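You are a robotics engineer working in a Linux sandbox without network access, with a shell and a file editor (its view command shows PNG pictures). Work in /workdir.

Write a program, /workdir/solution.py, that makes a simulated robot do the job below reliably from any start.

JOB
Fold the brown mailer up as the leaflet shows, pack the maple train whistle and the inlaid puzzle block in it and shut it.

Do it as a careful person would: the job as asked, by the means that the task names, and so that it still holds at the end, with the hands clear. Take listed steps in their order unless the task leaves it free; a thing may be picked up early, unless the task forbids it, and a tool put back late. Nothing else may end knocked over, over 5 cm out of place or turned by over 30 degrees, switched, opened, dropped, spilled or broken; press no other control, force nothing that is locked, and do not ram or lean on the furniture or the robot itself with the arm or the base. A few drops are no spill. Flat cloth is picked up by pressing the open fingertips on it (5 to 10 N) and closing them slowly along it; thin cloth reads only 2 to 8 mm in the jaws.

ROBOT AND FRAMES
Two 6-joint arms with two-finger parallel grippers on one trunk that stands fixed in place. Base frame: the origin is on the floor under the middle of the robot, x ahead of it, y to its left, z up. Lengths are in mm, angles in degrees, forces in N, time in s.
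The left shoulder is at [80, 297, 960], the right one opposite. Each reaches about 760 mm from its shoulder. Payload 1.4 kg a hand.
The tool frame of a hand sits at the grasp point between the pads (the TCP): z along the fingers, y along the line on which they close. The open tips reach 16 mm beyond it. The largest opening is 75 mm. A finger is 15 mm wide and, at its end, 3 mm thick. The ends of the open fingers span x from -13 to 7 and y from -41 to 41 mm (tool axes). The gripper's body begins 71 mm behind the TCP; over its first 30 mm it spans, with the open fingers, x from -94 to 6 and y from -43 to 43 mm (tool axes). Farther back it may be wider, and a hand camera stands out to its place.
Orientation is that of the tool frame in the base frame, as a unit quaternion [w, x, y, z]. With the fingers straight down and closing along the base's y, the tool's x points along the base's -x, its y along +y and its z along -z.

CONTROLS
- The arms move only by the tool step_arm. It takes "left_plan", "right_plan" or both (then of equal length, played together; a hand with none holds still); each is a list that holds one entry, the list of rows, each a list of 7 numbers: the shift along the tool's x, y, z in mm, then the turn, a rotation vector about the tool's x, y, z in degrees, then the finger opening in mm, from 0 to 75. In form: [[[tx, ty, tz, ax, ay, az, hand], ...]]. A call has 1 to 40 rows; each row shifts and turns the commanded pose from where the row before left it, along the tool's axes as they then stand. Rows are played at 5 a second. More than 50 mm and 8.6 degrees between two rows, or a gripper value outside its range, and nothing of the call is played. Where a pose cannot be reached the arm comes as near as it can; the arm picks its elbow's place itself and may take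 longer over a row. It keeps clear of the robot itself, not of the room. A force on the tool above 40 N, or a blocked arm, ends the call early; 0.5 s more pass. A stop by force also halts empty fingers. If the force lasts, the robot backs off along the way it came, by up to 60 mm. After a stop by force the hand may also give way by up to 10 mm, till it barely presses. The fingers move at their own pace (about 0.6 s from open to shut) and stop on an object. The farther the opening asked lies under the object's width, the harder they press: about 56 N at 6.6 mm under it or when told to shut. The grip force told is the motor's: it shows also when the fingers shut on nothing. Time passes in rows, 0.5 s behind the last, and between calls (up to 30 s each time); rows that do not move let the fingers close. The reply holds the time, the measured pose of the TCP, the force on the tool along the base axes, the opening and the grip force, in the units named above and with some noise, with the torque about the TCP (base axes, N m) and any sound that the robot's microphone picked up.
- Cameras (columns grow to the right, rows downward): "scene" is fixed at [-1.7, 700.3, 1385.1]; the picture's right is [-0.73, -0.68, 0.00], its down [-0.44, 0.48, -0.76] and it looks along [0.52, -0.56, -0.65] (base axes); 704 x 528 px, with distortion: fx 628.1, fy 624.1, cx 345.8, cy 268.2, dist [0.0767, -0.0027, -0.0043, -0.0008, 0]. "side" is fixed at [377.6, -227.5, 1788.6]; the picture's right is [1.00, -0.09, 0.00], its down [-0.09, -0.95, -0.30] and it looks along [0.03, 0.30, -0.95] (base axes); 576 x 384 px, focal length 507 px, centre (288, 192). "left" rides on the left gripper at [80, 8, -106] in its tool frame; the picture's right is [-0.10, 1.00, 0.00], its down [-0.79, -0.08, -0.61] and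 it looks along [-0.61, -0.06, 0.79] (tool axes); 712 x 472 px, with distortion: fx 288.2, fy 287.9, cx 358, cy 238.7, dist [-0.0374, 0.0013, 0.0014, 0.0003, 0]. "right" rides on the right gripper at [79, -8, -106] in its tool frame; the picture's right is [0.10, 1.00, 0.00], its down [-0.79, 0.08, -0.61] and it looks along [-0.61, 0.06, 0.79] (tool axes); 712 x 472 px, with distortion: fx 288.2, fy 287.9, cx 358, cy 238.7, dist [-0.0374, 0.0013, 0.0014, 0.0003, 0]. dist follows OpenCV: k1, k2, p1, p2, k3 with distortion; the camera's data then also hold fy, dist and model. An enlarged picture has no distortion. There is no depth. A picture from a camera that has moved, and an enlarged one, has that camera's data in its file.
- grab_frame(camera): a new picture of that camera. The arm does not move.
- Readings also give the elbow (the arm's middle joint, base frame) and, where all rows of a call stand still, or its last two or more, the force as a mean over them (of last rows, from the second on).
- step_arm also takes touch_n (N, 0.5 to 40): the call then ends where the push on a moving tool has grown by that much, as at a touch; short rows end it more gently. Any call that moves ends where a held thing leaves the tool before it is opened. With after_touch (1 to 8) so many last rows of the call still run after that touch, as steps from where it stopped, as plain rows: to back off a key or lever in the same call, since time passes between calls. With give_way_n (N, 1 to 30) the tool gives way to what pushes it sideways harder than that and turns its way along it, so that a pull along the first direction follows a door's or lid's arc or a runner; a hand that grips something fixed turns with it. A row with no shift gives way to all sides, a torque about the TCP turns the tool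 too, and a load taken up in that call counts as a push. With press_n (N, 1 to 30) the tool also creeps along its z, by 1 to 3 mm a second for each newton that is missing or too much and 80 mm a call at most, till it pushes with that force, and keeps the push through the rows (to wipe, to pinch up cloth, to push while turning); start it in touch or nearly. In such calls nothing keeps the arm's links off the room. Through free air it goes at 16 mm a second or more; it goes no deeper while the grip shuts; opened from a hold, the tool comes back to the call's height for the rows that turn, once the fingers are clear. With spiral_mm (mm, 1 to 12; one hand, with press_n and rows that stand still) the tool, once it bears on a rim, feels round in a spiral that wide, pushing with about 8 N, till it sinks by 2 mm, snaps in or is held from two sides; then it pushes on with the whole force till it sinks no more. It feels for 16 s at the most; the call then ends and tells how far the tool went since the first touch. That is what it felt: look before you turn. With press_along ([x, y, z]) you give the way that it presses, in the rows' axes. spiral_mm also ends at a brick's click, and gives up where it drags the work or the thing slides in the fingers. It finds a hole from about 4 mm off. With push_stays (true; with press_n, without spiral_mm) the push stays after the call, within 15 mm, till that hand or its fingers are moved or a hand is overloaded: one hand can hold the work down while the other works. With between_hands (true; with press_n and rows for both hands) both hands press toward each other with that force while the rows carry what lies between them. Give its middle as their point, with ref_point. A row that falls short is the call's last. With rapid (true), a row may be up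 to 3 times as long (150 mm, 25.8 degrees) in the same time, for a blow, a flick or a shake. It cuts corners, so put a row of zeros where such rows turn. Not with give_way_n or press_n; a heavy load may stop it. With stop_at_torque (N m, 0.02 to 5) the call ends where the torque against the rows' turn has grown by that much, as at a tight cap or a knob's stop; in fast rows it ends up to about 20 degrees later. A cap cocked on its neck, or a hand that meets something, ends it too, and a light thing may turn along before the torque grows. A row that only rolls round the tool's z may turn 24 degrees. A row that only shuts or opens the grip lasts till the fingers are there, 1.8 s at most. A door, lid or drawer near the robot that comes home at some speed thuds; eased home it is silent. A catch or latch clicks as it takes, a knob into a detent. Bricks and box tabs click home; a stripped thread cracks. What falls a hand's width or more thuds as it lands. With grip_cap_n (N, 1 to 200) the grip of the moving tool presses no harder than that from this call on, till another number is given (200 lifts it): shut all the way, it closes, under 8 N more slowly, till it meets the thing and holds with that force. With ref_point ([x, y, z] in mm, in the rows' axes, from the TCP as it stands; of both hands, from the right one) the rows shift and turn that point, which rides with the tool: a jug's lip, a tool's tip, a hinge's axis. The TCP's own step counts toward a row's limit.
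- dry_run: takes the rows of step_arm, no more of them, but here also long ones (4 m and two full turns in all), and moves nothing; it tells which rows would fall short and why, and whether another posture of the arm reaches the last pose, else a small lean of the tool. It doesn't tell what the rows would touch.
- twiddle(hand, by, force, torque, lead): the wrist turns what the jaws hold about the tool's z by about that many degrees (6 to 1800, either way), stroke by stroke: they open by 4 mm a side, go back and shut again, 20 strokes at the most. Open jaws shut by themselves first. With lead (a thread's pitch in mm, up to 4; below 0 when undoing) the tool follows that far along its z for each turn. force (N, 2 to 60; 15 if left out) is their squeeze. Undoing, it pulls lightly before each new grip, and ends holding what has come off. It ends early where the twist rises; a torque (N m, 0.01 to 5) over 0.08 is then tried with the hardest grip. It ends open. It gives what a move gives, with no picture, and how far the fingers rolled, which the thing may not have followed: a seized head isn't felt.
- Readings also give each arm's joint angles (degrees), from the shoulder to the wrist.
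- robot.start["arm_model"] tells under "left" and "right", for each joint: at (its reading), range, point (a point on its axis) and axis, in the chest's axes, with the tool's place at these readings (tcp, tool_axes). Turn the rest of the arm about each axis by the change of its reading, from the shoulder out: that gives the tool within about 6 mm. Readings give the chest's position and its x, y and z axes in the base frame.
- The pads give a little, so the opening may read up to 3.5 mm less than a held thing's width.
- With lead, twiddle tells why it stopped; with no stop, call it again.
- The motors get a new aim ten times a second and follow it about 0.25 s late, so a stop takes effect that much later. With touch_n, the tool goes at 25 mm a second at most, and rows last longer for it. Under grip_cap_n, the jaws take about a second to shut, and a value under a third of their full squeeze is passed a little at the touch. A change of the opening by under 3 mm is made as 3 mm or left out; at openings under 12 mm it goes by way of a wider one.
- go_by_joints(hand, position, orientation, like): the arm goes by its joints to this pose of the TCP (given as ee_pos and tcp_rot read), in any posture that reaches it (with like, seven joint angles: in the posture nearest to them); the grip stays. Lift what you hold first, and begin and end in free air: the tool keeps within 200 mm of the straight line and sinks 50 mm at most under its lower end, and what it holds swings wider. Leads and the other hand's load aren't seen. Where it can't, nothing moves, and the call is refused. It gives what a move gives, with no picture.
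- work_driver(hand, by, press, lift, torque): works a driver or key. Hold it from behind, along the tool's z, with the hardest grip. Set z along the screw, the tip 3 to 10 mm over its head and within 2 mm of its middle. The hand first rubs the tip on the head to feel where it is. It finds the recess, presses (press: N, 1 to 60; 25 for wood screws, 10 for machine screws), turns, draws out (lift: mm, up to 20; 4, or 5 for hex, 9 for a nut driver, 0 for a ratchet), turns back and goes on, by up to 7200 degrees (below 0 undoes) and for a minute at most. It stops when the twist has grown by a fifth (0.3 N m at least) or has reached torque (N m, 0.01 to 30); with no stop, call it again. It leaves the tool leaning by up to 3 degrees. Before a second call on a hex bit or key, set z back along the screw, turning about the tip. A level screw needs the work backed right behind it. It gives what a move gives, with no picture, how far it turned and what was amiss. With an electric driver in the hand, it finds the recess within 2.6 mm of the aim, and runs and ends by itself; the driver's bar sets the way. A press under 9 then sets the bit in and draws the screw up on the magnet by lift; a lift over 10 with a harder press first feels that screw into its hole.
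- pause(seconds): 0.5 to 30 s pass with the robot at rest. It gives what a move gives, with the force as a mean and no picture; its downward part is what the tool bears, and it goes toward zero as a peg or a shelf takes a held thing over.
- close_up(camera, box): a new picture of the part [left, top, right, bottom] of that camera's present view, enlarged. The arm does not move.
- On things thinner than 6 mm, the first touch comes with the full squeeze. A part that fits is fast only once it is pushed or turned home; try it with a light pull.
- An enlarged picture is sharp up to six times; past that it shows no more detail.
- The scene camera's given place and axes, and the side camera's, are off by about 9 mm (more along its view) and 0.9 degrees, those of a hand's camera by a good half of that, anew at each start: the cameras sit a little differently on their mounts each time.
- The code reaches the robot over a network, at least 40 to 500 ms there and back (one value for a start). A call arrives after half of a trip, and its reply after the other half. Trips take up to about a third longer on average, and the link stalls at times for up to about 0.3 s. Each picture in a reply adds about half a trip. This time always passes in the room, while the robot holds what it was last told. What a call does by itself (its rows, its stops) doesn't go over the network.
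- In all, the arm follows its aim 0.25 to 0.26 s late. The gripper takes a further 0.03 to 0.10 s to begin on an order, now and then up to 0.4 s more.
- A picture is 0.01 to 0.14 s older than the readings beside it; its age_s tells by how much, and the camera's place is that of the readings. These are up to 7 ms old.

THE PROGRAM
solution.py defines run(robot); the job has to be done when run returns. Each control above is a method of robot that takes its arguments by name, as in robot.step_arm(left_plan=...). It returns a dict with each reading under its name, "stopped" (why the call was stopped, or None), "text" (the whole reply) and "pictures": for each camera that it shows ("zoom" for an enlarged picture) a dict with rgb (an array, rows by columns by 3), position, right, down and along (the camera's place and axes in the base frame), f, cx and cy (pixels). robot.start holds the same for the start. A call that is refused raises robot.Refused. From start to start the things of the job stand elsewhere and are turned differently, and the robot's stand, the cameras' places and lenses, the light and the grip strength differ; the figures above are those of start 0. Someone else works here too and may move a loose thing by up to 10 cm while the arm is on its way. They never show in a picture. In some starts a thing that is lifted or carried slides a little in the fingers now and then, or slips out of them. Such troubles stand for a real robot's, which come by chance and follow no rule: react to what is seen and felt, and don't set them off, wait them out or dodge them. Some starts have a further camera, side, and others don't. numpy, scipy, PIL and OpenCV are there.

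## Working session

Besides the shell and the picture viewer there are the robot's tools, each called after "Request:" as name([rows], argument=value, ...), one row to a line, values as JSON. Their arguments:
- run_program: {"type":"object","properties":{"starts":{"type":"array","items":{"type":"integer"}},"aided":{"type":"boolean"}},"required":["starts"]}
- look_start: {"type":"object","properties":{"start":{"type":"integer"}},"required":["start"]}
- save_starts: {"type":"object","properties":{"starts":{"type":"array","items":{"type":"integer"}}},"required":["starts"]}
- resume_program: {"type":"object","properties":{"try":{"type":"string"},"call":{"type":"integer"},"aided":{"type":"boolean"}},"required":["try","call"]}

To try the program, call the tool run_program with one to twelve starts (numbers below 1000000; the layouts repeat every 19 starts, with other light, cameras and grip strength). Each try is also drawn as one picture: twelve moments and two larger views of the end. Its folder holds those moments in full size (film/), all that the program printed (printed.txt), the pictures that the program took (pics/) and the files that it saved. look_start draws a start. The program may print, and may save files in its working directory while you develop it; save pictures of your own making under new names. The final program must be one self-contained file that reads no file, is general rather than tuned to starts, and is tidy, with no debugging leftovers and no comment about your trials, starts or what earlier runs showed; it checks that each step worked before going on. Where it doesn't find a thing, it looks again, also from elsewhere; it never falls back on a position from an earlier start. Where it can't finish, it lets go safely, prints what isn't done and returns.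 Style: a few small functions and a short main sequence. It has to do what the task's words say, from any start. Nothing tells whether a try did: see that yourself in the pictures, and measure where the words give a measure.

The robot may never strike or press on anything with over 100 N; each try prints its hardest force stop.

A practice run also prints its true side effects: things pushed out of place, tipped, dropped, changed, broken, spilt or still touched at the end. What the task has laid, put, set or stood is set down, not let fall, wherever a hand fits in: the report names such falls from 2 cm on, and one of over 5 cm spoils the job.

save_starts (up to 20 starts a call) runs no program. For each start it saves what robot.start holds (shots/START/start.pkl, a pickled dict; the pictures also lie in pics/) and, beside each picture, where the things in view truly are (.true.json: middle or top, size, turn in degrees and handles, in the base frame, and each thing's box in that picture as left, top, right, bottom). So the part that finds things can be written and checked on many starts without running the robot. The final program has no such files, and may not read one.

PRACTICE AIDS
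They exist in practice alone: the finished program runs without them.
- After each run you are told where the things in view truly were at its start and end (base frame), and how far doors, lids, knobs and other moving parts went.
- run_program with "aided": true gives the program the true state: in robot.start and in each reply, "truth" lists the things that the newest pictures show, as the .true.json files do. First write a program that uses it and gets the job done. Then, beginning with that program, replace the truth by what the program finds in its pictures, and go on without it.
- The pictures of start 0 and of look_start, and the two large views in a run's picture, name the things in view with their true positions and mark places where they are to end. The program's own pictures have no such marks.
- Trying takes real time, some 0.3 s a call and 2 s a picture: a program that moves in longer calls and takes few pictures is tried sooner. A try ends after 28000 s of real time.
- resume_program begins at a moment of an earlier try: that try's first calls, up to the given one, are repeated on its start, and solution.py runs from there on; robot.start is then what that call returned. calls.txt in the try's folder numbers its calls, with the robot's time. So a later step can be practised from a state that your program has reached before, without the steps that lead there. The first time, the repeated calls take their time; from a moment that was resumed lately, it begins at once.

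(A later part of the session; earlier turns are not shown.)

```bash
cd /workdir; cat src/d_vision.py src/e_rig.py
```

```text
# ---------------------------------------------------------------- pictures

class Picture:
    """A camera's picture, with the arm's readings if the camera rides on a hand."""

    def __init__(self, camera, data, arm=None):
        self.camera, self.data, self.side = camera, data, arm and arm.side
        self.nominal = pose(data["position"], axes_from(vec(*data["along"]), vec(*data["right"])))
        if arm:
            self.joints, self.mount = arm.joints, inverse(arm.reading) @ self.nominal
        self.rgb = cv2.GaussianBlur(data["rgb"].astype(np.float32), (0, 0), 0.6)
        red, green, blue = self.rgb.transpose(2, 0, 1)
        self.tan = red - blue + 0.15 * green
        dark = (self.rgb.max(2) < 95) & (red - blue < 0.22 * red + 6)
        solid = cv2.morphologyEx(np.uint8(dark), cv2.MORPH_OPEN, np.ones((9, 9)))
        self.blocked = cv2.dilate(solid, np.ones((9, 9)))

    def place(self, errors):
        if self.side:
            return true_pose(self.side, self.joints, errors) @ self.mount @ from_twist(errors[9:])
        return self.nominal @ from_twist(errors)

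    def pixels(self, local):
        """Pixels of points given in the camera's frame."""
        depth = np.maximum(local[..., 2], 1e-3)
        x, y = local[..., 0] / depth, local[..., 1] / depth
        k1, k2, p1, p2, k3 = self.data.get("dist", np.zeros(5))
        r2 = np.minimum(x * x + y * y, 4)
        gain = 1 + r2 * (k1 + r2 * (k2 + r2 * k3))
        x, y = x * gain + 2 * p1 * x * y + p2 * (r2 + 2 * x * x), y * gain + p1 * (r2 + 2 * y * y) + 2 * p2 * x * y
        return np.stack([self.data["cx"] + self.data["f"] * x,
                         self.data["cy"] + self.data.get("fy", self.data["f"]) * y], -1)

    def holds(self, pixels, border=4):
        return ((pixels > border) & (pixels < vec(*self.tan.shape[::-1]) - 1 - border)).all(-1)


def sample(image, pixels, order=1):
    return map_coordinates(image, [pixels[..., 1], pixels[..., 0]], order=order, mode="nearest")


@dataclass
class Outline:
    """The border points of the mailer that a camera should see."""
    index: np.ndarray
    points: np.ndarray
    pixels: np.ndarray
    normals: np.ndarray


def visible_outline(picture, camera, poses, angles):
    eye = camera[:3, 3]
    points, outward = np.zeros((2, len(SAMPLE_PANEL), 3))
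    along, seen = np.zeros_like(points), np.zeros(len(points), bool)
    folded = np.isin(SAMPLE_CREASE, [name for name in HINGES if angles[name] > 40])
    for name, panel in poses.items():
        mine = SAMPLE_PANEL == name
        local = apply(inverse(panel), eye)
        inner_face = local[2] > BOARD / 2
        points[mine] = apply(panel, SAMPLE_POINT[mine] + Z * BOARD * inner_face)
        outward[mine] = SAMPLE_NORMAL[mine] @ panel[:3, :3].T
        along[mine] = np.cross(panel[:3, 2], outward[mine])
        facing = abs(unit(local - SAMPLE_POINT[mine])[:, 2]) > 0.12
        seen[mine] = facing & ((SAMPLE_CREASE[mine] == "") | (folded[mine] & ~inner_face))
    for name, panel in poses.items():
        local, start = apply(inverse(panel), eye), apply(inverse(panel), points)
        share = (BOARD / 2 - start[:, 2]) / (local[2] - start[:, 2] + 1e-9)
        hit = start + share[:, None] * (local - start)
        seen &= (SAMPLE_PANEL == name) | (share < 0) | (share > 1) | (outside_by(name, hit) > 0.5)
    back = inverse(camera)
    pixels = picture.pixels(apply(back, points))
    seen &= picture.holds(pixels) & (apply(back, points)[:, 2] > 30)
    index = np.flatnonzero(seen)
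    index = index[sample(picture.blocked, pixels[index], 0) == 0]
    points, pixels = points[index], pixels[index]
    tangents = picture.pixels(apply(back, points + along[index])) - pixels
    normals = unit(tangents[:, ::-1] * (1, -1))
    normals *= np.sign(((picture.pixels(apply(back, points + outward[index])) - pixels) * normals).sum(1))[:, None]
    return Outline(index, points, pixels, normals)


def edge_offsets(picture, outline, reach):
    """For each outline point, how far along its normal the board's face ends, and whether it clearly does."""
    steps = np.arange(-reach - 3, reach + 3.1, 0.5)
    line = outline.pixels[:, None] + steps[:, None] * outline.normals[:, None]
    profile = sample(picture.tan, line)
    drop = -2 * gaussian_filter1d(profile, 1.5 if reach < 10 else 3, axis=1, order=1)
    drop = np.maximum(drop, -0.5 * drop * (reach < 10))
    drop *= (sample(picture.blocked, line, 0) == 0) & picture.holds(line, 1) & (abs(steps) <= reach)
    best = np.clip((drop * np.exp(-0.5 * (steps / reach) ** 2)).argmax(1), 1, len(steps) - 2)
    before, peak, after = (drop[np.arange(len(best)), best + k] for k in (-1, 0, 1))
    offsets = steps[best] + 0.25 * np.clip((before - after) / (before - 2 * peak + after - 1e-9), -1, 1)
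    return offsets, peak > 4


# ---------------------------------------------------------------- what is known from the pictures

ARM_DOUBT = vec(0.5, 0.8, 0.8, 3, 1.3, 2.5, 15, 8, 5, 3.5, 3.5, 5, 0.4, 0.4, 0.4)
FIXED_CAMERA_DOUBT = vec(6, 6, 12, 0.6, 0.6, 0.6)
SHAKE = vec(0.8, 0.8, 0.8, 0.15, 0.15, 0.15)     # what the arm's model leaves unexplained in one picture


class Belief:
    """A Gaussian estimate of the arms' and cameras' errors, the mailer's place and its crease angles."""

    def __init__(self):
        doubts = {"left": ARM_DOUBT, "right": ARM_DOUBT, "scene": FIXED_CAMERA_DOUBT, "side": FIXED_CAMERA_DOUBT,
                  "shake": SHAKE, "place": vec(15, 15, 2), **{name: vec(0.05) for name in HINGES}}
        ends = np.cumsum([len(doubt) for doubt in doubts.values()])
        self.slots = {name: np.arange(end - len(doubts[name]), end) for name, end in zip(doubts, ends)}
        self.mean = np.zeros(ends[-1])
        self.covariance = np.diag(np.concatenate(list(doubts.values())) ** 2)

    def __getitem__(self, name):
        values = self.mean[self.slots[name]]
        return values if len(values) > 1 else values[0]

    def doubt(self, name):
        return np.sqrt(np.diag(self.covariance)[self.slots[name]])

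    def reset(self, name, value, doubt):
        slots = self.slots[name]
        self.mean[slots] = value
        self.covariance[slots, :] = self.covariance[:, slots] = 0
        self.covariance[slots, slots] = np.square(doubt)

    def loosen(self, name, doubt):
        self.covariance[self.slots[name], self.slots[name]] += np.square(doubt)

    def expect(self, angles=(), doubt=15):
        """Take note of what a motion should have done; it may also have shifted the mailer."""
        self.loosen("place", (4, 4, 2))
        for name, angle in dict(angles).items():
            self.reset(name, angle, doubt)

    @contextmanager
    def supposing(self, changes):
        known = self.mean.copy()
        for name, value in changes.items():
            self.mean[self.slots[name]] = value
        yield
        self.mean = known

    @property
    def place(self):
        return on_table(self["place"])

    @property
    def angles(self):
        return {name: self[name] for name in HINGES}

    def camera(self, picture):
        return picture.place(self[picture.camera]) @ from_twist(self["shake"])

    def outline(self, picture):
        return visible_outline(picture, self.camera(picture), panel_poses(self.place, self.angles), self.angles)

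    def slopes(self, picture, outline):
        """How far each outline point moves along its normal for a unit change of each unknown."""
        camera, errors = self.camera(picture), self[picture.camera]
        local = apply(inverse(camera), outline.points)
        by_local = np.stack([((picture.pixels(local + 0.01 * axis) - outline.pixels) * outline.normals).sum(1) / 0.01
                             for axis in (X, Y, Z)], 1)
        by_world = by_local @ camera[:3, :3].T

        def by_turning(axis, centre):
            return np.radians((np.cross(axis, outline.points - centre) * by_world).sum(1))

        slopes = np.zeros((len(local), len(self.mean)))
        by_camera = -np.hstack([by_local, np.radians(np.cross(local, by_local))])
        back = inverse(picture.place(errors))
        twists = [to_twist(back @ picture.place(errors + 0.01 * change)) / 0.01 for change in np.eye(len(errors))]
        slopes[:, self.slots[picture.camera]] = by_camera @ np.transpose(twists)
        slopes[:, self.slots["shake"]] = by_camera
        slopes[:, self.slots["place"]] = np.column_stack([by_world[:, :2], by_turning(Z, self.place[:3, 3])])
        for name, panel in panel_poses(self.place, self.angles).items():
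            if name != "floor":
                moved = np.isin(SAMPLE_PANEL[outline.index], [other for other in PANELS if name in carried_by(other)])
                slopes[:, self.slots[name][0]] = moved * by_turning(panel[:3, :3] @ PANELS[name].axis,
                                                                    apply(panel, PANELS[name].hinge))
        return slopes

    def refine(self, picture):
        """Fit the outline to a picture's edges; gives the outline and which of its points found their edge."""
        self.reset("shake", 0, SHAKE)
        prior, information = self.mean.copy(), np.linalg.inv(self.covariance)
        for reach in (40, 26, 16, 10, 6, 4, 3, 3):
            outline = self.outline(picture)
            slopes = self.slopes(picture, outline)
            offsets, clear = edge_offsets(picture, outline, reach)
            spread = np.sqrt((slopes @ self.covariance * slopes).sum(1))
            if len(spread) and reach > 3 * np.percentile(spread, 95) + 6:
                continue
            change = np.zeros_like(prior)
            for scale in np.maximum(0.5, reach / vec(3, 3, 4, 6, 8, 8)):
                misses = offsets - slopes @ change
                weights = clear / (1 + (misses / scale) ** 2) ** 2 / (3 * scale) ** 2
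                total = information + slopes.T @ (slopes * weights[:, None])
                change = np.linalg.solve(total, slopes.T @ (weights * offsets) + information @ (prior - self.mean))
            self.mean += change
        self.covariance = np.linalg.inv(total)
        return outline, clear & (abs(misses) < 1.2)
# ---------------------------------------------------------------- moving the arms

@dataclass
class Way:
    """A waypoint: the tool's true pose, the opening, and a force for the fingertips to exert there."""
    tool: np.ndarray
    opening: float
    push: tuple = (0, 0, 0)
    at: tuple = tuple(FINGERTIP)       # where the force acts, in the tool frame

    def shifted(self, shift):
        return replace(self, tool=pose(shift) @ self.tool, push=(0, 0, 0))

    def within(self, frame):
        """This waypoint, given in a frame, in the base frame."""
        return Way(frame @ self.tool, self.opening, frame[:3, :3] @ vec(*self.push))

    def toward(self, other, share):
        twist = to_twist(inverse(self.tool) @ other.tool)
        tool = self.tool @ from_twist(share * twist)
        tip = (1 - share) * apply(self.tool, FINGERTIP) + share * apply(other.tool, FINGERTIP)
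        tool[:3, 3] += tip - apply(tool, FINGERTIP)
        return Way(tool, (1 - share) * self.opening + share * other.opening,
                   (1 - share) * vec(*self.push) + share * vec(*other.push), other.at)


def steps_between(start, end, pace, turn_pace):
    twist = to_twist(inverse(start) @ end)
    return int(np.ceil(max(np.linalg.norm(twist[:3]) / pace, np.linalg.norm(twist[3:]) / turn_pace, 1e-3)))


class Arm:
    """One arm: its last readings, the waypoint it is bound for and the command that takes it there."""

    def __init__(self, side, belief, reply):
        self.side, self.name, self.belief = side, HAND[side], belief
        self.read(reply)
        self.opening = min(self.width, 75.0)
        self.trim = np.zeros(6)
        self.load = np.zeros((0, 4))             # balls that fill what it carries
        self.restart()

    def read(self, reply):
        w, x, y, z = reply[f"{self.name}_tcp_rot"]
        self.reading = pose(reply[f"{self.name}_ee_pos"], Rotation.from_quat([x, y, z, w]).as_matrix())
        self.joints = solve_joints(self.side, self.reading)
        self.width, self.squeeze = reply[f"{self.name}_gripper_width"], reply[f"{self.name}_finger_force"]
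        self.force = vec(*reply.get(f"{self.name}_mean force", reply[f"{self.name}_contact_force"]))

    def restart(self, command=None):
        """Go on from where a motion has ended early; after a stop, the robot takes the readings for its command."""
        self.command, self.goal, self.push = self.joints if command is None else command, self.joints, (0, 0, 0)
        self.heading, self.unsure = np.zeros(6), True

    def tool_at(self, joints):
        return true_pose(self.side, joints, self.belief[self.name])

    def joints_for(self, tool):
        return readings_for(self.side, tool, self.belief[self.name])

    @property
    def tool(self):
        return self.tool_at(self.joints)

    @property
    def holds(self):
        return self.opening == 0 and self.width > 0.8

    @property
    def way(self):
        return Way(self.tool_at(self.goal), self.opening, self.push)

    def command_for(self, way):
        """Joint command for the next waypoint, ahead of it by the friction's lag and the springs' give."""
        joints = np.clip(self.joints_for(way.tool), JOINT_LOW, JOINT_HIGH)
        self.heading = np.clip(self.heading + (joints - self.goal) / 0.25, -1, 1)
        self.goal, self.push, self.opening = joints, way.push, way.opening * (way.opening > 12)
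        give = np.degrees(joint_torques(self.side, joints, vec(*way.push), way.at) / 1000 / STIFFNESS)
        return np.clip(joints + give + FRICTION_LAG * self.heading + self.trim, JOINT_LOW, JOINT_HIGH)


class Rig:
    """The robot: both arms, the cameras and what has been learnt from them."""

    def __init__(self, robot):
        self.robot, self.belief = robot, Belief()
        self.arms = {side: Arm(side, self.belief, robot.start) for side in HAND}
        self.left, self.right = self.arms[LEFT], self.arms[RIGHT]
        self.heard, self.items = "", make_items()
        self.near_end, self.far_end = 200.0, 600.0       # between these x the table is known to be free
        self.tray = pose((400, -250, TABLE))

    def call(self, control, **arguments):
        try:
            reply = getattr(self.robot, control)(**arguments)
        except self.robot.Refused as refusal:
            return {"stopped": "refused", "text": str(refusal)}
        if "left_ee_pos" in reply:
            self.heard += reply["text"]
            for arm in self.arms.values():
                arm.read(reply)
        return reply

    def picture(self, camera):
        data = self.call("grab_frame", camera=camera)["pictures"][camera]
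        return Picture(camera, data, {arm.name: arm for arm in self.arms.values()}.get(camera))

    def look(self, camera):
        return self.belief.refine(self.picture(camera))

    def study(self, pictures):
        pass

    def glance(self, arm):
        pass

    def spot(self, arm, item):
        pass

    def other(self, arm):
        return self.arms[-arm.side]

    def move(self, paths, pace=35, rest=1, again=2, **options):
        """Play the waypoints of one or both arms together, at so many mm a row; go on after a stop that has passed."""
        rows, legs, commands = {arm: [] for arm in paths}, [], {arm: [arm.command] for arm in paths}
        for leg in range(max(map(len, paths.values()))):
            spans = {arm: (arm.way, path[min(leg, len(path) - 1)]) for arm, path in paths.items()}
            count = max(steps_between(start.tool, end.tool, pace, min(7, pace / 2)) for start, end in spans.values())
            for step in range(1, count + 1):
                self.add_rows(rows, commands, {arm: start.toward(end, step / count) for arm, (start, end) in spans.items()})
            legs += [leg] * (max(map(len, rows.values())) - len(legs))
        for arm in rows:
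            rows[arm] += [[0.0] * 6 + [float(arm.opening)]] * rest
        for first in range(0, len(legs) + rest, 40):
            reply = self.call("step_arm", **{f"{arm.name}_plan": [rows[arm][first:first + 40]] for arm in rows}, **options)
            if reply["stopped"] or "out of reach" in reply["text"]:
                found = re.search(r"row (\d+)", reply["text"])
                row = min(first + (int(found[1]) - 1 if found else 0), len(legs) - 1)
                for arm in rows:
                    arm.restart(None if reply["stopped"] else np.mean(commands[arm][row:row + 2], 0))
                if not (reply["stopped"] and again) or max(np.linalg.norm(arm.force) for arm in rows) > 20:
                    return False
                left = {arm: path[min(legs[row], len(path) - 1):] for arm, path in paths.items()}
                return self.move(left, min(pace, 15), rest, again - 1, **options)
        return True

    @staticmethod
    def add_rows(rows, commands, ways):
        spans = {arm: (arm.command, arm.command_for(way)) for arm, way in ways.items()}
        count = max(steps_between(linkage(arm.side, start)[2], linkage(arm.side, end)[2], 45, 8)
                    for arm, (start, end) in spans.items())
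        for arm, (start, end) in spans.items():
            commands[arm] += list(np.linspace(start, end, count + 1)[1:])
            tools = linkage(arm.side, np.array(commands[arm][-count - 1:]))[2]
            rows[arm] += [[*to_twist(inverse(before) @ after).tolist(), float(arm.opening)]
                          for before, after in zip(tools, tools[1:])]
            arm.command = end

    def settle(self, *arms, within=1.2, most=3):
        """Correct the commands, by so many degrees at most, until the fingertips read where they are bound."""
        for _ in range(4):
            off = [arm for arm in arms
                   if np.linalg.norm(apply(arm.tool, FINGERTIP) - apply(arm.way.tool, FINGERTIP)) > within]
            if not off:
                return
            for arm in off:
                arm.trim = np.clip(arm.trim + 0.8 * (arm.goal - arm.joints), -most, most)
            self.move({arm: [arm.way] for arm in off})
```

```bash
cd /workdir; cat src/f_moves.py
```

```text
# ---------------------------------------------------------------- getting about without knocking anything

PARKED = vec(-45, -15, 110, 70, 90, 0)
PLATFORM_FRONT, PLATFORM_TOP = 162.0, 872.0
TRAY_HALF = vec(80, 100, 22)
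LINK, LINK_MARGIN = 42, 10           # the forearm's radius, and what the robot itself keeps free round it
# Balls (x, y, z, radius) that fill a finger, measured from its pad, and the gripper's body.
FINGER_BALLS = np.array([
    (6, 1, 14, 2), (-2, 1, 14, 2), (5, 2, 3, 3), (-12, 2, 3, 3), (4, 3, -10, 4), (-23, 3, -10, 4), (2, 6, -24, 6),
    (-35, 6, -24, 6), (-16, 6, -24, 6), (-1, 10, -40, 9), (-25, 10, -40, 9), (-50, 10, -40, 9), (-4, 14, -59, 12),
    (-30, 14, -59, 12), (-56, 14, -59, 12), (-82, 14, -60, 12)], float)
BODY_BALLS = np.array(
    [(x, y, -81, 13) for x in (-83, -57, -31, -5) for y in (-32, 0, 32)] + [(-44, 0, z, 33) for z in (-110, -145, -180)]
    + [(x, 0, -123, 12) for x in (5, 30, 55)] + [(87, 0, -118, 22)], float)


def touch(point, rotation, opening=0, finger=0, push=(0, 0, 0)):
    """The waypoint that has a fingertip (finger 1 or -1 along the tool's y) or the spot between them at a point."""
    tip = FINGERTIP + np.multiply.outer(finger * (opening / 2 + 1), Y)
    return Way(pose(np.asarray(point, float) - dot(rotation, tip[..., None, :]), rotation), opening, tuple(push))


def arm_balls(arm, joints, opening):
    """Centres and radii of balls that fill the fingers, the gripper's body and the forearm."""
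    finger = FINGER_BALLS + (0, opening / 2, 0, 0)
    gripper = np.vstack([finger, finger * (1, -1, 1, 1), BODY_BALLS, arm.load])
    points, axes, _ = linkage(arm.side, joints)
    _, _, elbow, bend, wrist, _ = np.moveaxis(points, -2, 0)
    motor = wrist + 56 * arm.side * axes[..., 4, :]
    links = np.stack([*np.linspace(elbow, bend, 6), (bend + wrist) / 2, motor, motor + (bend - wrist) * 0.45], -2)
    return np.concatenate([apply(arm.tool_at(joints), gripper[:, :3]), links], -2), np.r_[gripper[:, 3], [LINK] * 9]


def ease(arm, way):
    """How far inside their limits the joints are at a waypoint (degrees), or the gripper off the platform (mm)."""
    body = apply(way.tool, [(8, 0, 16), (100, 0, -120), (-44, 0, -190)] +
                 [(x, y, -80) for x in (-94, 6) for y in (-64, 64)])
    room = np.maximum(body[..., 0] - PLATFORM_FRONT, body[..., 2] - PLATFORM_TOP).min(-1)
    return np.minimum(joint_margin(arm.joints_for(way.tool)), room)


def easiest(arm, choices, enough=12):
    """Of some lists of waypoints, the first that the arm can take with ease, or else the easiest."""
    return max(choices, key=lambda ways: min(enough, *(ease(arm, way) for way in ways)))


class Room:
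    """What one arm has to keep clear of: the mailer, the table and the tray, the leaflet, the other arm."""

    def __init__(self, rig, arm, place=None, angles=(), touching=()):
        other = rig.other(arm)
        self.arm, self.far_end, self.tray, self.touching = arm, rig.far_end, inverse(rig.tray), touching
        self.other, radii = arm_balls(other, other.goal, max(other.opening, other.width))
        self.other_radii = radii + LINK_MARGIN * (radii == LINK)
        poses = panel_poses(rig.belief.place if place is None else place, {**rig.belief.angles, **dict(angles)})
        self.panels = {name: inverse(panel) for name, panel in poses.items() if name not in touching}

    def gaps(self, joints, opening):
        """For each of the arm's balls, how far it is from the nearest thing."""
        centres, radii = arm_balls(self.arm, joints, opening)
        x, height = centres[..., 0], centres[..., 2] - TABLE
        gaps = {"table": height, "leaflet": self.far_end + 0.3 * height - x,
                "platform": np.maximum(x - PLATFORM_FRONT, centres[..., 2] - PLATFORM_TOP),
                "tray": np.linalg.norm(np.maximum(abs(apply(self.tray, centres)) - TRAY_HALF, 0), axis=-1),
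                "arm": (cdist(centres.reshape(-1, 3), self.other) - self.other_radii).min(1).reshape(x.shape)
                - LINK_MARGIN * (radii == LINK)}
        for name, back in self.panels.items():
            local = apply(back, centres)
            gaps[name] = np.hypot(np.maximum(outside_by(name, local), 0), local[..., 2] - BOARD / 2) - BOARD / 2
        for name in {"table", "tray"} & set(self.touching):
            gaps[name] = gaps[name] + 99 * (radii < 5)
        self.last = {name: (gap - radii - np.minimum(radii, 12) * 0.6).min(-1) for name, gap in gaps.items()}
        return np.min(list(gaps.values()), 0) - radii, radii

    def gap(self, joints, opening):
        """The least room, with the space between the fingers taken as filled."""
        return np.minimum(self.gaps(joints, opening)[0], self.gaps(joints, 0)[0]).min(-1)

    def spare(self, way):
        """Room to spare at a waypoint beyond what is wise to keep, which is least at the fingertips."""
        gaps, radii = self.gaps(np.clip(self.arm.joints_for(way.tool), JOINT_LOW, JOINT_HIGH), way.opening)
        return np.minimum((gaps - 0.6 * np.minimum(radii, 12)).min(-1), ease(self.arm, way) - 5)


@dataclass
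class Stage:
    """A moment of a motion: a stack of waypoints that would do, given in the mailer's frame."""
    options: Way
    angles: dict                  # the creases that have changed by then
    touching: tuple = ()
    costs: np.ndarray = 0
    families: np.ndarray = 0      # from stage to stage, a plan keeps to one family
    place: np.ndarray = None


@dataclass
class Plan:
    arm: Arm
    ways: list
    picks: list
    spares: list
    cost: float


def plan(rig, arm, stages, limit=np.inf):
    """Pick a waypoint from each stage, so that the hand has room to spare all along and turns little.

    The plan ends early at a stage that would take its cost over the limit."""
    spares, origins, totals, before = [], [], 0, None
    for stage in stages:
        place = rig.belief.place if stage.place is None else stage.place
        spare = Room(rig, arm, place, stage.angles, stage.touching).spare(stage.options.within(place))
        rotations = stage.options.tool[:, :3, :3].reshape(-1, 9)
        arrivals = np.zeros((len(spare), 1))
        if before:
            arrivals = totals + 6 * (3 - rotations @ before[0].T) + 1e6 * np.not_equal.outer(stage.families, before[1])
        sums = arrivals.min(1) + np.exp(np.minimum(-spare / 3, 10)) + stage.costs
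        if sums.min() > limit and before:
            break
        totals, before = sums, (rotations, stage.families)
        spares.append(spare)
        origins.append(arrivals.argmin(1))
    picks = [totals.argmin()]
    for origin in origins[:0:-1]:
        picks.insert(0, origin[picks[0]])
    ways = [replace(stage.options, tool=stage.options.tool[pick]) for stage, pick in zip(stages, picks)]
    return Plan(arm, ways, picks, [spare[pick] for spare, pick in zip(spares, picks)], totals.min())


def grid(*ranges):
    """All combinations of some values, as one flat array for each range."""
    return [values.ravel() for values in np.meshgrid(*ranges, indexing="ij")]


def route(rig, arm, way, wanted=22):
    """Joint angles that lead to a waypoint by the shortest of some detours that keeps clear of everything."""
    room, opening = Room(rig, arm), max(arm.opening, way.opening)
    low, high = JOINT_LOW + 4, JOINT_HIGH - 4

    def stations(joints):
        tool = arm.tool_at(joints)
        away = unit((tool[:3, 3] - apply(rig.belief.place, (60, 0, 0))) * (1, 1, 0))
        home = unit((shoulder(arm.side) - tool[:3, 3]) * (1, 1, 0))
        shifts = [up * Z + aside for up in (50, 110, 190, 280) for aside in (0, 70 * away, -60 * tool[:3, 2], -70 * X, 140 * home)]
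        return [joints, *np.clip(arm.joints_for(pose(shifts + [20 * Z + 70 * home]) @ tool), low, high)]

    nodes = stations(arm.goal) + stations(np.clip(arm.joints_for(way.tool), JOINT_LOW, JOINT_HIGH))
    first, last = 0, len(nodes) // 2
    ends = [(apply(arm.tool_at(nodes[end]), FINGERTIP), room.gap(nodes[end], opening)) for end in (first, last)]

    @cache
    def lack(a, b):
        joints = np.linspace(nodes[a], nodes[b], 3 + int(abs(nodes[a] - nodes[b]).max() / 2.5))[1:-1]
        tips = apply(arm.tool_at(joints), FINGERTIP)
        needed = np.min([gap - 2 + 0.15 * np.linalg.norm(tips - end, axis=1) for end, gap in ends], 0)
        return (np.minimum(needed, wanted) - room.gap(joints, opening)).max()

    def length(path):
        return sum(np.linalg.norm((nodes[a] - nodes[b]) * (3, 3, 2, 1.5, 1, 0.5)) for a, b in zip(path, path[1:]))

    paths = sorted(((first, a, b, last) for a in range(last) for b in range(last, len(nodes))), key=length)
    for allowed in (0, 6, 14, 30):
        for start, a, b, end in paths:
            if lack(start, a) <= allowed and lack(b, end) <= allowed and lack(a, b) <= allowed:
                return [nodes[a], nodes[b], nodes[end]]
    raise Unfinished(f"the {arm.name} hand finds no free way")


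def travel(rig, arm, way):
    """Take a hand through free air to a waypoint, easing in and out of each leg."""
    ways, before, arm.trim = [], arm.goal, DROOP
    for joints in route(rig, arm, way):
        if abs(joints - before).max() > 0.01:
            tools = arm.tool_at(np.linspace(before, joints, 6))
            count = 4 + sum(steps_between(start, end, 7, 1.1) for start, end in zip(tools, tools[1:])) // 4
            shares = (1 - np.cos(np.linspace(0, np.pi, count + 1)[1:])) / 2
            ways += [Way(tool, way.opening) for tool in arm.tool_at(before + np.outer(shares, joints - before))]
        before = joints
    rig.move({arm: ways or [way]}, pace=45, rest=2)


def park(rig, arm):
    if abs(arm.goal - PARKED).max() > 3:
        travel(rig, arm, Way(arm.tool_at(PARKED), arm.opening))
    if arm.unsure:                               # rows are relative; this makes the command known again
        tool = linkage(arm.side, PARKED)[2]
        rig.call("go_by_joints", hand=arm.name, position=tool[:3, 3].tolist(),
                 orientation=np.roll(Rotation.from_matrix(tool[:3, :3]).as_quat(), 1).tolist())
        arm.command, arm.unsure = PARKED, False
        log("resync", arm.name, arm.joints - PARKED)


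# ---------------------------------------------------------------- looking

HAND_CAMERA, GAZE = vec(80, 0, -106), unit(vec(-0.35, 0, 1))


def viewpoint(target, distance, rotation):
    return Way(pose(target - dot(rotation, (HAND_CAMERA + np.multiply.outer(distance, GAZE))[..., None, :]), rotation), 75)


def lookout(rig, arm, target, heading, pitch, distance):
    """The waypoint that shows a point of the mailer's frame most nearly from where it is asked."""
    swerve, nod, roll, farther = grid(range(-40, 41, 10), range(-10, 21, 10), range(-60, 61, 30), (-40, 0, 40))
    ways = viewpoint(target, distance + farther, aim(heading + swerve, pitch + nod, roll))
    costs = (swerve / 25) ** 2 + (nod / 15) ** 2 + (roll / 70) ** 2 + (farther / 50) ** 2
    return plan(rig, arm, [Stage(ways, {}, (), costs)]).ways[0].within(rig.belief.place)


def survey(rig):
    """Look at the mailer with each free hand, from its own side."""
    free, pictures = [arm for arm in rig.arms.values() if not arm.holds], []
    for arm in free:
        park(rig, arm)
    for arm in free:
        travel(rig, arm, lookout(rig, arm, vec(15, 15 * arm.side, 45), -45 * arm.side, 66, 350))
        pictures.append(rig.picture(arm.name))
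        park(rig, arm)
    rig.study(pictures)


def approach(rig, found):
    """Take a hand to the start of a plan and look from there; gives the plan's waypoints in the base frame."""
    arm = found.arm
    travel(rig, arm, found.ways[0].within(rig.belief.place))
    rig.glance(arm)
    ways = [way.within(rig.belief.place) for way in found.ways]
    rig.move({arm: ways[:1]})
    rig.settle(arm)
    return ways


def insist(rig, failure, done, step, *arguments, tries=4):
    """Repeat a step until the pictures show that it has worked."""
    for _ in range(tries):
        if done():
            return
        log(f"--- {step.__name__}", *[getattr(each, "name", each) for each in arguments])
        with suppress(Astray):
            step(rig, *arguments)
        survey(rig)
    if not done():
        raise Unfinished(failure)


def calibrate(rig, arm):
    """Learn an arm's errors from pictures of the flat blank, taken in varied postures."""
    target = apply(rig.belief.place, (20, 50 * arm.side, 0))
    bearing = np.degrees(np.arctan2(*(target - shoulder(arm.side))[1::-1]))
    for swerve, pitch, roll, distance in ((0, 85, 0, 300), (-40, 70, -75, 240), (50, 60, -50, 230),
                                          (0, 60, 0, 220), (-50, 60, 50, 230), (40, 70, 75, 240)):
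        ways = [viewpoint(target, distance + farther, aim(bearing + swerve * share, pitch, roll))
                for share in (1, 0.6, 0.3, 0) for farther in (0, 40, 80)]
        ways = [way for way in ways if ease(arm, way) > 3]
        if ways:
            travel(rig, arm, ways[0])
            rig.look(arm.name)


# ---------------------------------------------------------------- pinching panels

def grasps_at(x, y, fingers, flip):
    """Poses in the flat blank's frame with the board between the pads."""
    x, y, z = np.broadcast_arrays(x, y, np.full(len(flip), BOARD / 2))
    return pose(np.column_stack([x, y, z]), axes_from(fingers, flip[:, None] * np.cross(Z, fingers)))


def grip_stages(rig, name, grasps, goals, costs=0, also=(), back=40):
    """Stages that pinch a panel in one of some ways and take it through some sets of crease angles."""
    angles, families, touching = rig.belief.angles, np.arange(len(grasps)), (name, *also)
    around = panel_pose(name, angles) @ grasps
    return [Stage(Way(around @ pose(-back * Z), 32), {}, touching, 0, families),
            Stage(Way(around, 32), {}, touching, costs, families),
            *(Stage(Way(panel_pose(name, {**angles, **goal}) @ grasps, 0), goal, touching, 0, families) for goal in goals)]


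def pinch(rig, found):
    """Bring the open fingers round a panel's edge and shut them on it; gives the plan's further waypoints."""
    arm, (ready, around, held, *rest) = found.arm, approach(rig, found)
    log("pinch", arm.name, np.round(found.spares), round(found.cost, 1))
    rig.move({arm: [around]}, pace=8, rest=2)
    rig.move({arm: [around.toward(held, share) for share in (0.25, 0.5, 0.75, 1)]}, pace=8, rest=3, grip_cap_n=200)
    rig.st("shut", arm)
    rig.belief.expect()
    if not arm.holds:
        rig.move({arm: [around, ready]}, pace=15)
        raise Astray
    return [held, *rest]


def let_go(rig, arm, way=None, back=45):
    """Open the fingers, on the way to a waypoint, and draw them back."""
    way = replace(way or arm.way, opening=32, push=(0, 0, 0))
    rig.move({arm: [replace(arm.way, opening=20, push=(0, 0, 0)), way]}, pace=15)
    rig.move({arm: easiest(arm, [[way.shifted(up * Z - (back - up) * way.tool[:3, 2])] for up in (0, 20, 40)])}, pace=15)
    rig.st("away", arm)


def clamp_plan(rig, arm, places=(), limit=np.inf):
    """Pinch the lid itself, reaching across its unfolded wing; at each of some places the hand has to get off it again."""
    slant, flip, along = grid(range(0, 56, 5), (1, -1), (170, 185, 200))
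    grasps = grasps_at(along, arm.side * 80, -between(arm.side * Y, X, slant), flip)
    ready, around, held = grip_stages(rig, "lid", grasps, [{}], ((slant - 30) / 40) ** 2, (f"{arm.name} wing",), 85)
    found = plan(rig, arm, [ready, around, held, *(replace(stage, place=place) for place in places for stage in (held, ready))], limit)
    return replace(found, ways=found.ways[:2] + found.ways[2:3] * ((len(found.ways) - 1) // 2))
```

```bash
cd /workdir; cat src/g_walls.py src/h_sides.py
```

```text
# ---------------------------------------------------------------- lifting flat panels, moving the blank, raising walls

OUTWARD = {"front": -1, "back": 1}
EAR_LENGTH = 55.3


def ear_of(wall, side):
    return f"{HAND[side]} {wall} ear"


def springs_back_to(angle):
    """Where a crease comes to rest after it has been folded this far."""
    return 0.57 * angle - 6.6


def pry_plan(rig, arm, name, along, width):
    """With one fingertip in a flat panel's crease and one at its edge, the hand leans over and takes the edge along."""
    panel = PANELS[name]
    crease = panel_pose(panel.parent, rig.belief.angles) @ pose(panel.hinge * (1, 1, 0) + along * X,
                                                                axes_from(Z, np.cross(panel.axis, Z)))
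    flat = [other for other in PANELS if panel_pose(other, rig.belief.angles)[2, 2] > 0.94]
    heading, pitch = grid((90, -90), range(45, 130, 5))

    def stage(lean, height, opening, push=0):
        rotation = turn(Y, lean) @ aim(heading, pitch)
        ways = touch((10, 0, height), rotation, opening, np.sign(rotation[:, 0, 1]), (0, 0, -push)).within(crease)
        return Stage(ways, {}, ("table", name, *flat), ((pitch - 90) / 40) ** 2, np.arange(len(pitch)))

    span = width + 10
    return plan(rig, arm, [stage(-3.5, 15, 75), stage(-3.5, 3, 75, 12), stage(-3.5, 3, span, 12), stage(-1.5, 3, span, 12),
                           stage(12, 3, width, 12), stage(52, 3, width - 3, 12), stage(52, 15, 75), stage(20, 60, 75)])


def pry(rig, found):
    arm, (_, down, closed, levelled, begun, leaning, loose, clear) = found.arm, approach(rig, found)
    log("pry", arm.name, np.round(found.spares), round(found.cost, 1))
    rig.move({arm: [replace(down, push=(0, 0, 0)), down]}, pace=6, rest=2)
    shutting = [closed] * 2 + [closed.toward(levelled, share) for share in np.linspace(0, 1, 10)]
    rig.move({arm: [replace(way, opening=0) for way in shutting]}, grip_cap_n=6)
    rig.st("caught", arm)
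    leans = [levelled.toward(begun, 0.4), levelled.toward(begun, 0.7), begun, leaning]
    rig.move({arm: [replace(way, opening=0) for way in leans]}, pace=12)
    rig.st("leant", arm)
    rig.move({arm: [replace(leaning, opening=75, push=(0, 0, -3)), loose, clear]}, grip_cap_n=200)


def ear_stages(rig, wall, side, folds, places=None):
    """Stages that pinch an ear's corner and then carry its wall through some angles, the ear bending as suits the arm."""
    ear, angles = ear_of(wall, side), rig.belief.angles
    slant, flip, bend = grid(range(30, 111, 10), (1, -1), range(-40, 81, 5))
    corner = np.column_stack([OUTWARD[wall] * (59 + np.interp(slant, (0, 45, 90), (48, 40, 27))),
                              side * (95 + np.interp(slant, (0, 45, 90), (20, 35, 47))), np.full(len(slant), BOARD / 2)])
    fingers = -between(OUTWARD[wall] * X, side * Y, slant)
    grasps, families = pose(corner, axes_from(fingers, flip[:, None] * np.cross(Z, fingers))), slant * flip
    now, first = panel_pose(ear, angles) @ grasps, panel_pose(ear, {wall: folds[0], ear: bend}) @ grasps
    around = pose(apply(now, -7 * Z) - apply(first, -7 * Z)) @ first
    lower_tip = apply(around, FINGERTIP)[:, 2] - 17 * abs(around[:, 2, 1])
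    around = pose(np.clip(7 - lower_tip, 0, 9)[:, None] * around[:, :3, 1] * np.sign(around[:, 2:3, 1])) @ around
    askew = 0.004 * ((bend - angles[ear]) ** 2 + (folds[0] - angles[wall]) ** 2)
    stages = [Stage(Way(pose(-35 * now[:, :3, 2]) @ around, 32), {}, (ear,), askew, families),
              Stage(Way(around, 32), {}, (ear,), askew, families)]
    for fold, place in zip(folds, places or [None] * len(folds)):
        least, most = np.interp(fold, (0, 90, 145), (-10, -25, -40)), np.interp(fold, (90, 120, 145), (80, 10, -10))
        stages.append(Stage(Way(panel_pose(ear, {wall: fold, ear: bend}) @ grasps, 0), {wall: fold}, (ear,),
                            1e3 * ((bend < least) | (bend > most)), families, place))
    return stages


def clear_place(rig, x, y, heading):
    """The place nearest to a wanted one where the mailer is on the table and off the leaflet and the tray."""
    poses = panel_poses(on_table((0, 0, heading)), rig.belief.angles)
    points = np.vstack([apply(panel, SAMPLE_POINT[SAMPLE_PANEL == name]) for name, panel in poses.items()])
    x = max(x, rig.near_end - 20 - points[SAMPLE_PANEL == "floor", 0].min())
    x = min(x, (rig.far_end + 0.3 * (points[:, 2] - TABLE) - points[:, 0]).min())
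    while np.linalg.norm(np.maximum(abs(apply(inverse(rig.tray), points + (x, y, 0))) - TRAY_HALF, 0), axis=1).min() < 22:
        y += 5
    return vec(x, y, heading)


def is_at(rig, place):
    return (abs(rig.belief["place"] - place) < (14, 18, 6)).all()


def is_lifted(rig, wall):
    return rig.belief[wall] + rig.belief[ear_of(wall, LEFT)] > 18


def lift_ear(rig, wall):
    ear = ear_of(wall, LEFT)
    pry(rig, min((pry_plan(rig, arm, ear, OUTWARD[wall] * 83, EAR_LENGTH) for arm in rig.arms.values()),
                 key=lambda each: each.cost))
    rig.belief.expect({ear: 24})


def drag(rig, target):
    """Slide the mailer toward a place: by its lid if that stands, else by a left ear, which has to be lifted first."""
    stops = [rig.belief["place"]] + [clear_place(rig, *stop) for stop in np.linspace(rig.belief["place"], target, 7)[1:]]
    places, choices = list(map(on_table, stops)), []
    if rig.belief["back"] > 60:
        choices = [(clamp_plan(rig, arm, places[1:], limit=20), None) for arm in rig.arms.values()]
    else:
        for wall in OUTWARD:
            with rig.belief.supposing({} if is_lifted(rig, wall) else {ear_of(wall, LEFT): 24}):
                stages = ear_stages(rig, wall, LEFT, [rig.belief[wall]] * len(places), places)
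                choices.append((plan(rig, rig.left, stages, limit=30), wall))
    found, wall = min(choices, key=lambda choice: choice[0].cost - 10 * len(choice[0].ways) + 18 * (choice[1] == "front"))
    if len(found.ways) < 4:
        raise Astray
    if wall and not is_lifted(rig, wall):
        return lift_ear(rig, wall)
    pinch(rig, found)
    rig.move({found.arm: list(map(Way.within, found.ways[2:], places))}, pace=12, rest=3)
    rig.belief.reset("place", stops[len(found.ways) - 3], (8, 8, 4))
    rig.st("dragged", found.arm)
    let_go(rig, found.arm, back=45 if wall else 85)
    rig.belief.expect({ear_of(wall, LEFT): 25} if wall else {})


def move_to(rig, x, y, heading):
    target = clear_place(rig, x, y, heading)
    insist(rig, "the mailer does not move to where it can be worked on", lambda: is_at(rig, target), drag, target)


def fold_by_ear(rig, wall):
    """Fold a wall by its left ear as far as the arm gets, and hold it there for the crease to set."""
    now, choices = rig.belief[wall], []
    for head_start in (0, 15, 30) if now > 12 else (0,):
        folds = np.r_[now + head_start:146:14, 153]
        found = plan(rig, rig.left, ear_stages(rig, wall, LEFT, folds), limit=25 if now < 12 and wall == "back" else 32)
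        choices.append((found, folds[:max(len(found.ways) - 2, 0)]))
    found, folds = min(choices, key=lambda choice: choice[0].cost - choice[1].max(initial=0))
    if len(folds) < 2:
        raise Astray
    arm, ways, rest = found.arm, pinch(rig, found), springs_back_to(folds[-1])
    rig.move({arm: [replace(way, push=(0, 0, -3)) for way in ways[1:]]}, pace=12)
    rig.st(f"fold {folds[-1]:.0f}", arm)
    rig.call("pause", seconds=25)
    rig.move({arm: [replace(way, push=(0, 0, -1.5)) for way, fold in zip(ways, folds) if fold > rest + 22][::-1] or ways[-1:]},
             pace=12)
    let_go(rig, arm, ways[abs(folds - rest - 8).argmin()])
    rig.belief.expect({wall: rest + 5, **{ear_of(wall, side): 10 for side in HAND}})


def folding_place(rig, wall):
    """Where the left hand can follow a wall's ear all the way round; the leaflet may leave little room for the lid."""
    if wall == "front":
        return clear_place(rig, 422, 175, -19)
    x = clear_place(rig, np.clip(rig.far_end - 295, 320, 365), 230, 14)[0]
    return clear_place(rig, x, np.clip(rig.belief["place"][1], 200, 260), np.interp(x, (305, 340, 390), (5, 18, 27)))


def raise_wall(rig, wall):
    """The next step toward having a wall stand: get the mailer in place, lift the wall's left ear, or fold."""
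    place = folding_place(rig, wall)
    if not is_at(rig, place):
        drag(rig, place)
    elif not is_lifted(rig, wall):
        lift_ear(rig, wall)
    else:
        fold_by_ear(rig, wall)


def raise_walls(rig):
    insist(rig, "the back wall does not stand", lambda: rig.belief["back"] > 82, raise_wall, "back", tries=14)
    rig.mark("back")
    insist(rig, "the front wall does not stand", lambda: rig.belief["front"] > 66, raise_wall, "front", tries=10)
# ---------------------------------------------------------------- ears and side walls

# Points on the edges of the shut fingers.
STYLUS = np.array([(x, y * np.interp(z, (-60, -13, 0, 16), (26, 7, 4.5, 2.3)), z) for z in range(16, -70, -4)
                   for x in np.linspace(np.interp(z, (-52, -40, 16), (-90, -58, -4)), 8, 4) for y in (-1, 1)])


def hold_plan(rig, arm):
    """Pinch the front wall from above, near the arm's own end and leaning away from the other."""
    lean, flip, along = grid(range(-10, 56, 5), (1, -1), (40, 50, 60))
    grasps = grasps_at(-105, arm.side * along, -between(-X, arm.side * Y, lean), flip)
    body = apply(panel_pose("front", {"front": 90}) @ grasps, BODY_BALLS[:, :3])
    crowding = np.exp(-(arm.side * body[..., 1] - BODY_BALLS[:, 3]).min(1) / 25)
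    return plan(rig, arm, grip_stages(rig, "front", grasps, [{"front": 87}], crowding))


def take_hold(rig, arm):
    if rig.other(arm).holds:
        let_go(rig, rig.other(arm))
        park(rig, rig.other(arm))
        raise Astray
    held, = pinch(rig, hold_plan(rig, arm))
    rig.move({arm: [replace(held, push=(0, 0, -4))]})
    rig.belief.expect({"front": 87}, 4)


def hold(rig, arm):
    insist(rig, "the front wall cannot be held", lambda: arm.holds, take_hold, arm)


def set_ear(rig, arm, wall):
    """Pinch a folded ear from above and bring it, and its wall, square."""
    ear = ear_of(wall, arm.side)
    slant, flip = grid(range(0, 61, 5), (1, -1))
    grasps = grasps_at(OUTWARD[wall] * 99, arm.side * 130, -between(OUTWARD[wall] * X, arm.side * Y, slant), flip)
    stages = grip_stages(rig, ear, grasps, [{}, {wall: 92, ear: 90}, {wall: 86, ear: 90}])
    _, beyond, square = pinch(rig, plan(rig, arm, stages))
    rig.move({arm: [beyond]}, pace=6, rest=8)
    rig.st("beyond", arm)
    rig.move({arm: [square]}, pace=3)
    let_go(rig, arm)
    rig.belief.expect({wall: 84, ear: 90}, 4)


def stylus_stage(name, angles, spot, outward, tilts, slants, back=0, push=1.5):
    """The shut fingers' tip on the underside of a panel, at a spot of the flat blank.

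    The hand is tilted off the panel's face, and slanted from a direction along it toward the panel's far edge."""
    tilt, slant, roll = grid(tilts, slants, range(-180, 180, 15))
    far = np.cross(PANELS[name].axis, Z)
    fingers = -between(between(outward, -far, slant), -Z, tilt)
    rotation = axes_from(fingers, Z) @ turn(Z, roll)
    points = vec(*spot, 0) + (STYLUS - FINGERTIP) @ rotation.swapaxes(1, 2)
    proud = np.where(outside_by(name, points) < 0, points[..., 2], 0).max(1)
    ways = touch(vec(*spot, 0) - proud[:, None] * Z - back * fingers, rotation, push=push * Z)
    return Stage(ways.within(panel_pose(name, angles)), angles, (name,), (proud / 10) ** 2)


def ear_plan(rig, arm, wall):
    ear, angles = ear_of(wall, arm.side), rig.belief.angles

    def stage(bend, **more):
        return stylus_stage(ear, {**angles, ear: bend}, (OUTWARD[wall] * 87, arm.side * 133), OUTWARD[wall] * X,
                            (-30, -15, 0, 15, 30, 45), (-20, 0, 20, 35, 50), **more)

    start = angles[ear] - 18
    return plan(rig, arm, [stage(start, back=55, push=0), stage(start, push=0),
                           *map(stage, np.linspace(start + 25, 152, 7)), stage(75, push=0), stage(70, back=55, push=0)])


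def fold_ear(rig, arm, wall):
    hold(rig, rig.other(arm))
    found = ear_plan(rig, arm, wall)
    log("ear", np.round(found.spares), found.cost)
    _, *ways, loose, clear = approach(rig, found)
    rig.move({arm: ways}, pace=12)
    rig.call("pause", seconds=20)
    rig.st("swept", arm)
    rig.move({arm: [*ways[-2:-4:-1], loose, clear]}, pace=15)
    rig.belief.expect({ear_of(wall, arm.side): 86})


def fold_ears(rig):
    for arm in (rig.right, rig.left):
        for wall in OUTWARD:
            ear = ear_of(wall, arm.side)
            insist(rig, f"the {ear} does not stay in", lambda: rig.belief[ear] > 72, fold_ear, arm, wall)


SPRUNG = 25             # a side flap that stands higher than this has been folded before


def flap_of(side):
    return [f"{HAND[side]} {part}" for part in ("outer", "rim", "inner")]


def side_plan(rig, arm):
    """The shut fingers lift a side flap and bend it over; opening, they then roll it down round the ears."""
    side, (pitch, along) = arm.side, grid(range(45, 91, 5), range(-35, 11, 5))

    def stage(y, z, lean, opening, folds, press=0):
        tips = np.column_stack([along, 0 * along + side * y, 0 * along + z])
        ways = touch(tips, turn(X, -side * lean) @ aim(0, pitch), opening, -side, (0, 0, -press))
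        touching = ("table", "floor", *flap_of(side), ear_of("front", side), ear_of("back", side))
        return Stage(ways, dict(zip(flap_of(side), folds)), touching, (along / 40) ** 2 + ((pitch - 90) / 80) ** 2)

    now = [rig.belief[name] for name in flap_of(side)]
    if now[0] > SPRUNG:
        stages = []
        for rise, radius, lean in zip(np.r_[now[0] - vec(12, 12), np.linspace(now[0] - 10, 86, 7)], (110, 75, *[48] * 7),
                                      (50, 50, *np.linspace(50, 27, 7))):
            tip = vec(98, 0) + radius * vec(*cos_sin(rise)) - 64 * vec(*cos_sin(-lean))
            stages.append(stage(*tip, lean, 62, (max(rise, now[0]), *now[1:])))
    else:
        stages = [stage(y, z, 50, 0, (0, 0, 0)) for y, z in ((255, 30), (238, 13), (208, 13))]
        for rise in (25, 45, 65, 85):
            stages.append(stage(*(vec(98, 0) + 104 * vec(*cos_sin(rise))), np.interp(rise, (25, 85), (50, 28)), 0, (rise, 0, 0)))
    for dip in (-60, -35, -10, 15, 35, 52, 66)[len(stages) - 7:]:
        y, z = vec(92, 63) - np.interp(dip, (-10, 66), (42, 59)) * vec(*cos_sin(dip))
        lean = np.interp(dip, (0, 60), (25, 0))
        stages.append(stage(y, z, lean, (102 - y) / cos_sin(lean)[0], (90, 45 + dip / 2, 45 + dip / 2), 2 * (dip > -20)))
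    return plan(rig, arm, [*stages, *(stage(*values, (90, 90, 90)) for values in (
        (94, 8, 0, 0), (94, 10, -10, 0), (80, 10, 0, 28), (80, 85, 0, 28)))])


def latch(rig, arm, shut):
    """With the rolled-down wall squeezed between the fingers, lean the hand inward till the tabs click into their slots."""
    centre, rig.heard = apply(shut.tool, FINGERTIP) * (1, 0, 0) + (0, arm.side * 94.5, 10), ""

    def way(lean, press):
        return touch(centre, turn(X, arm.side * lean) @ shut.tool[:3, :3], push=(0, 0, -press)).within(rig.belief.place)

    room = Room(rig, arm, touching=("table", *PANELS))
    for lean, press in ((0, 8), (4, 10), (8, 12), (12, 14), (16, 16), (20, 16), (24, 16)):
        log("latch room", round(room.spare(way(lean, press))))
        if "click" in rig.heard or room.spare(way(lean, press)) < 0 or not rig.move({arm: [way(lean, press)]}, 6, 3, again=0):
            break
        rig.st(f"lean {lean}", arm)
    rig.move({arm: [way(0, 4)]}, pace=6)
    return "click" in rig.heard


def slide(rig, holder, target):
    """Take the mailer to a place with the hand that holds its front wall."""
    held = holder.way.within(inverse(rig.belief.place))
    stops = np.linspace(rig.belief["place"], target, 5)[1:]
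    rig.move({holder: [replace(held.within(on_table(stop)), push=(0, 0, -1)) for stop in stops]}, pace=6)
    rig.move({holder: [held.within(on_table(target))]}, rest=3)
    rig.belief.reset("place", target, (8, 8, 4))
    survey(rig)


def fold_side(rig, arm):
    """Tip the mailer so that the fingers get under a side flap, then roll the flap up, over and down."""
    side, holder, flap = arm.side, rig.other(arm), flap_of(arm.side)
    hold(rig, holder)
    target = clear_place(rig, *{LEFT: (385, 195, 0), RIGHT: (365, 170, 20)}[side])
    if not is_at(rig, target):
        slide(rig, holder, target)
    flat = rig.belief[flap[0]] <= SPRUNG
    if flat and (rig.belief["back"] < 83 or abs(rig.belief[ear_of("back", side)] - 90) > 5):
        set_ear(rig, arm, "back")
    found, held = side_plan(rig, arm), holder.way
    log("side", np.round(found.spares), found.cost)
    *ways, _, loose, clear = approach(rig, found)
    pivot = rig.belief.place @ pose((0, -side * (100 if rig.belief[flap_of(-side)[0]] > 60 else 150), 0))
    if flat:
        tipped = held.within(pivot @ pose(rotation=turn(X, side * 9.5)) @ inverse(pivot))
        rig.move({holder: [replace(tipped, push=(0, 0, 0))]}, pace=4)
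    rig.move({arm: ways[1:3]}, pace=10)
    rig.st("under", arm)
    rig.move({arm: [ways[3]], holder: [held]}, pace=6)
    rig.move({arm: ways[4:10]}, pace=10)
    rig.st("over", arm)
    rig.move({arm: ways[10:]}, pace=6, rest=4)
    rig.st("shut", arm, holder)
    rig.mark(f"squeezed {arm.name}")
    if arm.width > 5:
        rig.belief.expect({**dict(zip(flap, (90, 78, 102))), "front": 88, "back": 88}, 7)
        latch(rig, arm, found.ways[-4])
    rig.move({arm: [loose, clear]}, pace=10)
    rig.st("out", arm)


def rim_plan(rig, arm):
    """Both fingertips press on the rim of a side wall, which drives its tabs home."""
    heading, pitch, tilt = grid((90, -90), (80, 85, 90, 95, 100), range(0, 21, 5))
    rotation = turn(Y, -tilt) @ aim(heading, pitch)

    def stage(height, press):
        ways = touch(vec(0, arm.side * 93.5, height) + 3 * rotation[:, :, 0], rotation, 50, 0, (0, 0, -press))
        touching = (*flap_of(arm.side), *(ear_of(wall, arm.side) for wall in OUTWARD))
        return Stage(ways, {}, touching, ((pitch - 90) / 10) ** 2 + (tilt / 5) ** 2, np.arange(len(tilt)))

    return plan(rig, arm, [stage(85, 0), stage(64, 0), *(stage(63, press) for press in (5, 10, 15, 21, 12, 0)), stage(90, 0)])


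def press_rim(rig, arm):
    found = rim_plan(rig, arm)
    log("rim", np.round(found.spares), found.cost)
    _, *ways = approach(rig, found)
    for way in ways:
        rig.move({arm: [way]}, pace=6, rest=3)
        rig.st("rim", arm)
    rig.belief.expect(dict.fromkeys(flap_of(arm.side), 90), 7)


def fold_sides(rig):
    for arm in (rig.left, rig.right):
        outer, rim, inner = flap_of(arm.side)
        insist(rig, f"the {arm.name} side wall does not stay folded",
               lambda: rig.belief[outer] > 82 and rig.belief[rim] + rig.belief[inner] > 170, fold_side, arm, tries=3)
        rig.mark(f"side {arm.name}")
    let_go(rig, rig.left)
    survey(rig)
    move_to(rig, 380, 65, -30)
    rig.mark("turned")
    for arm in rig.arms.values():
        press_rim(rig, arm)
        park(rig, arm)
    survey(rig)
```

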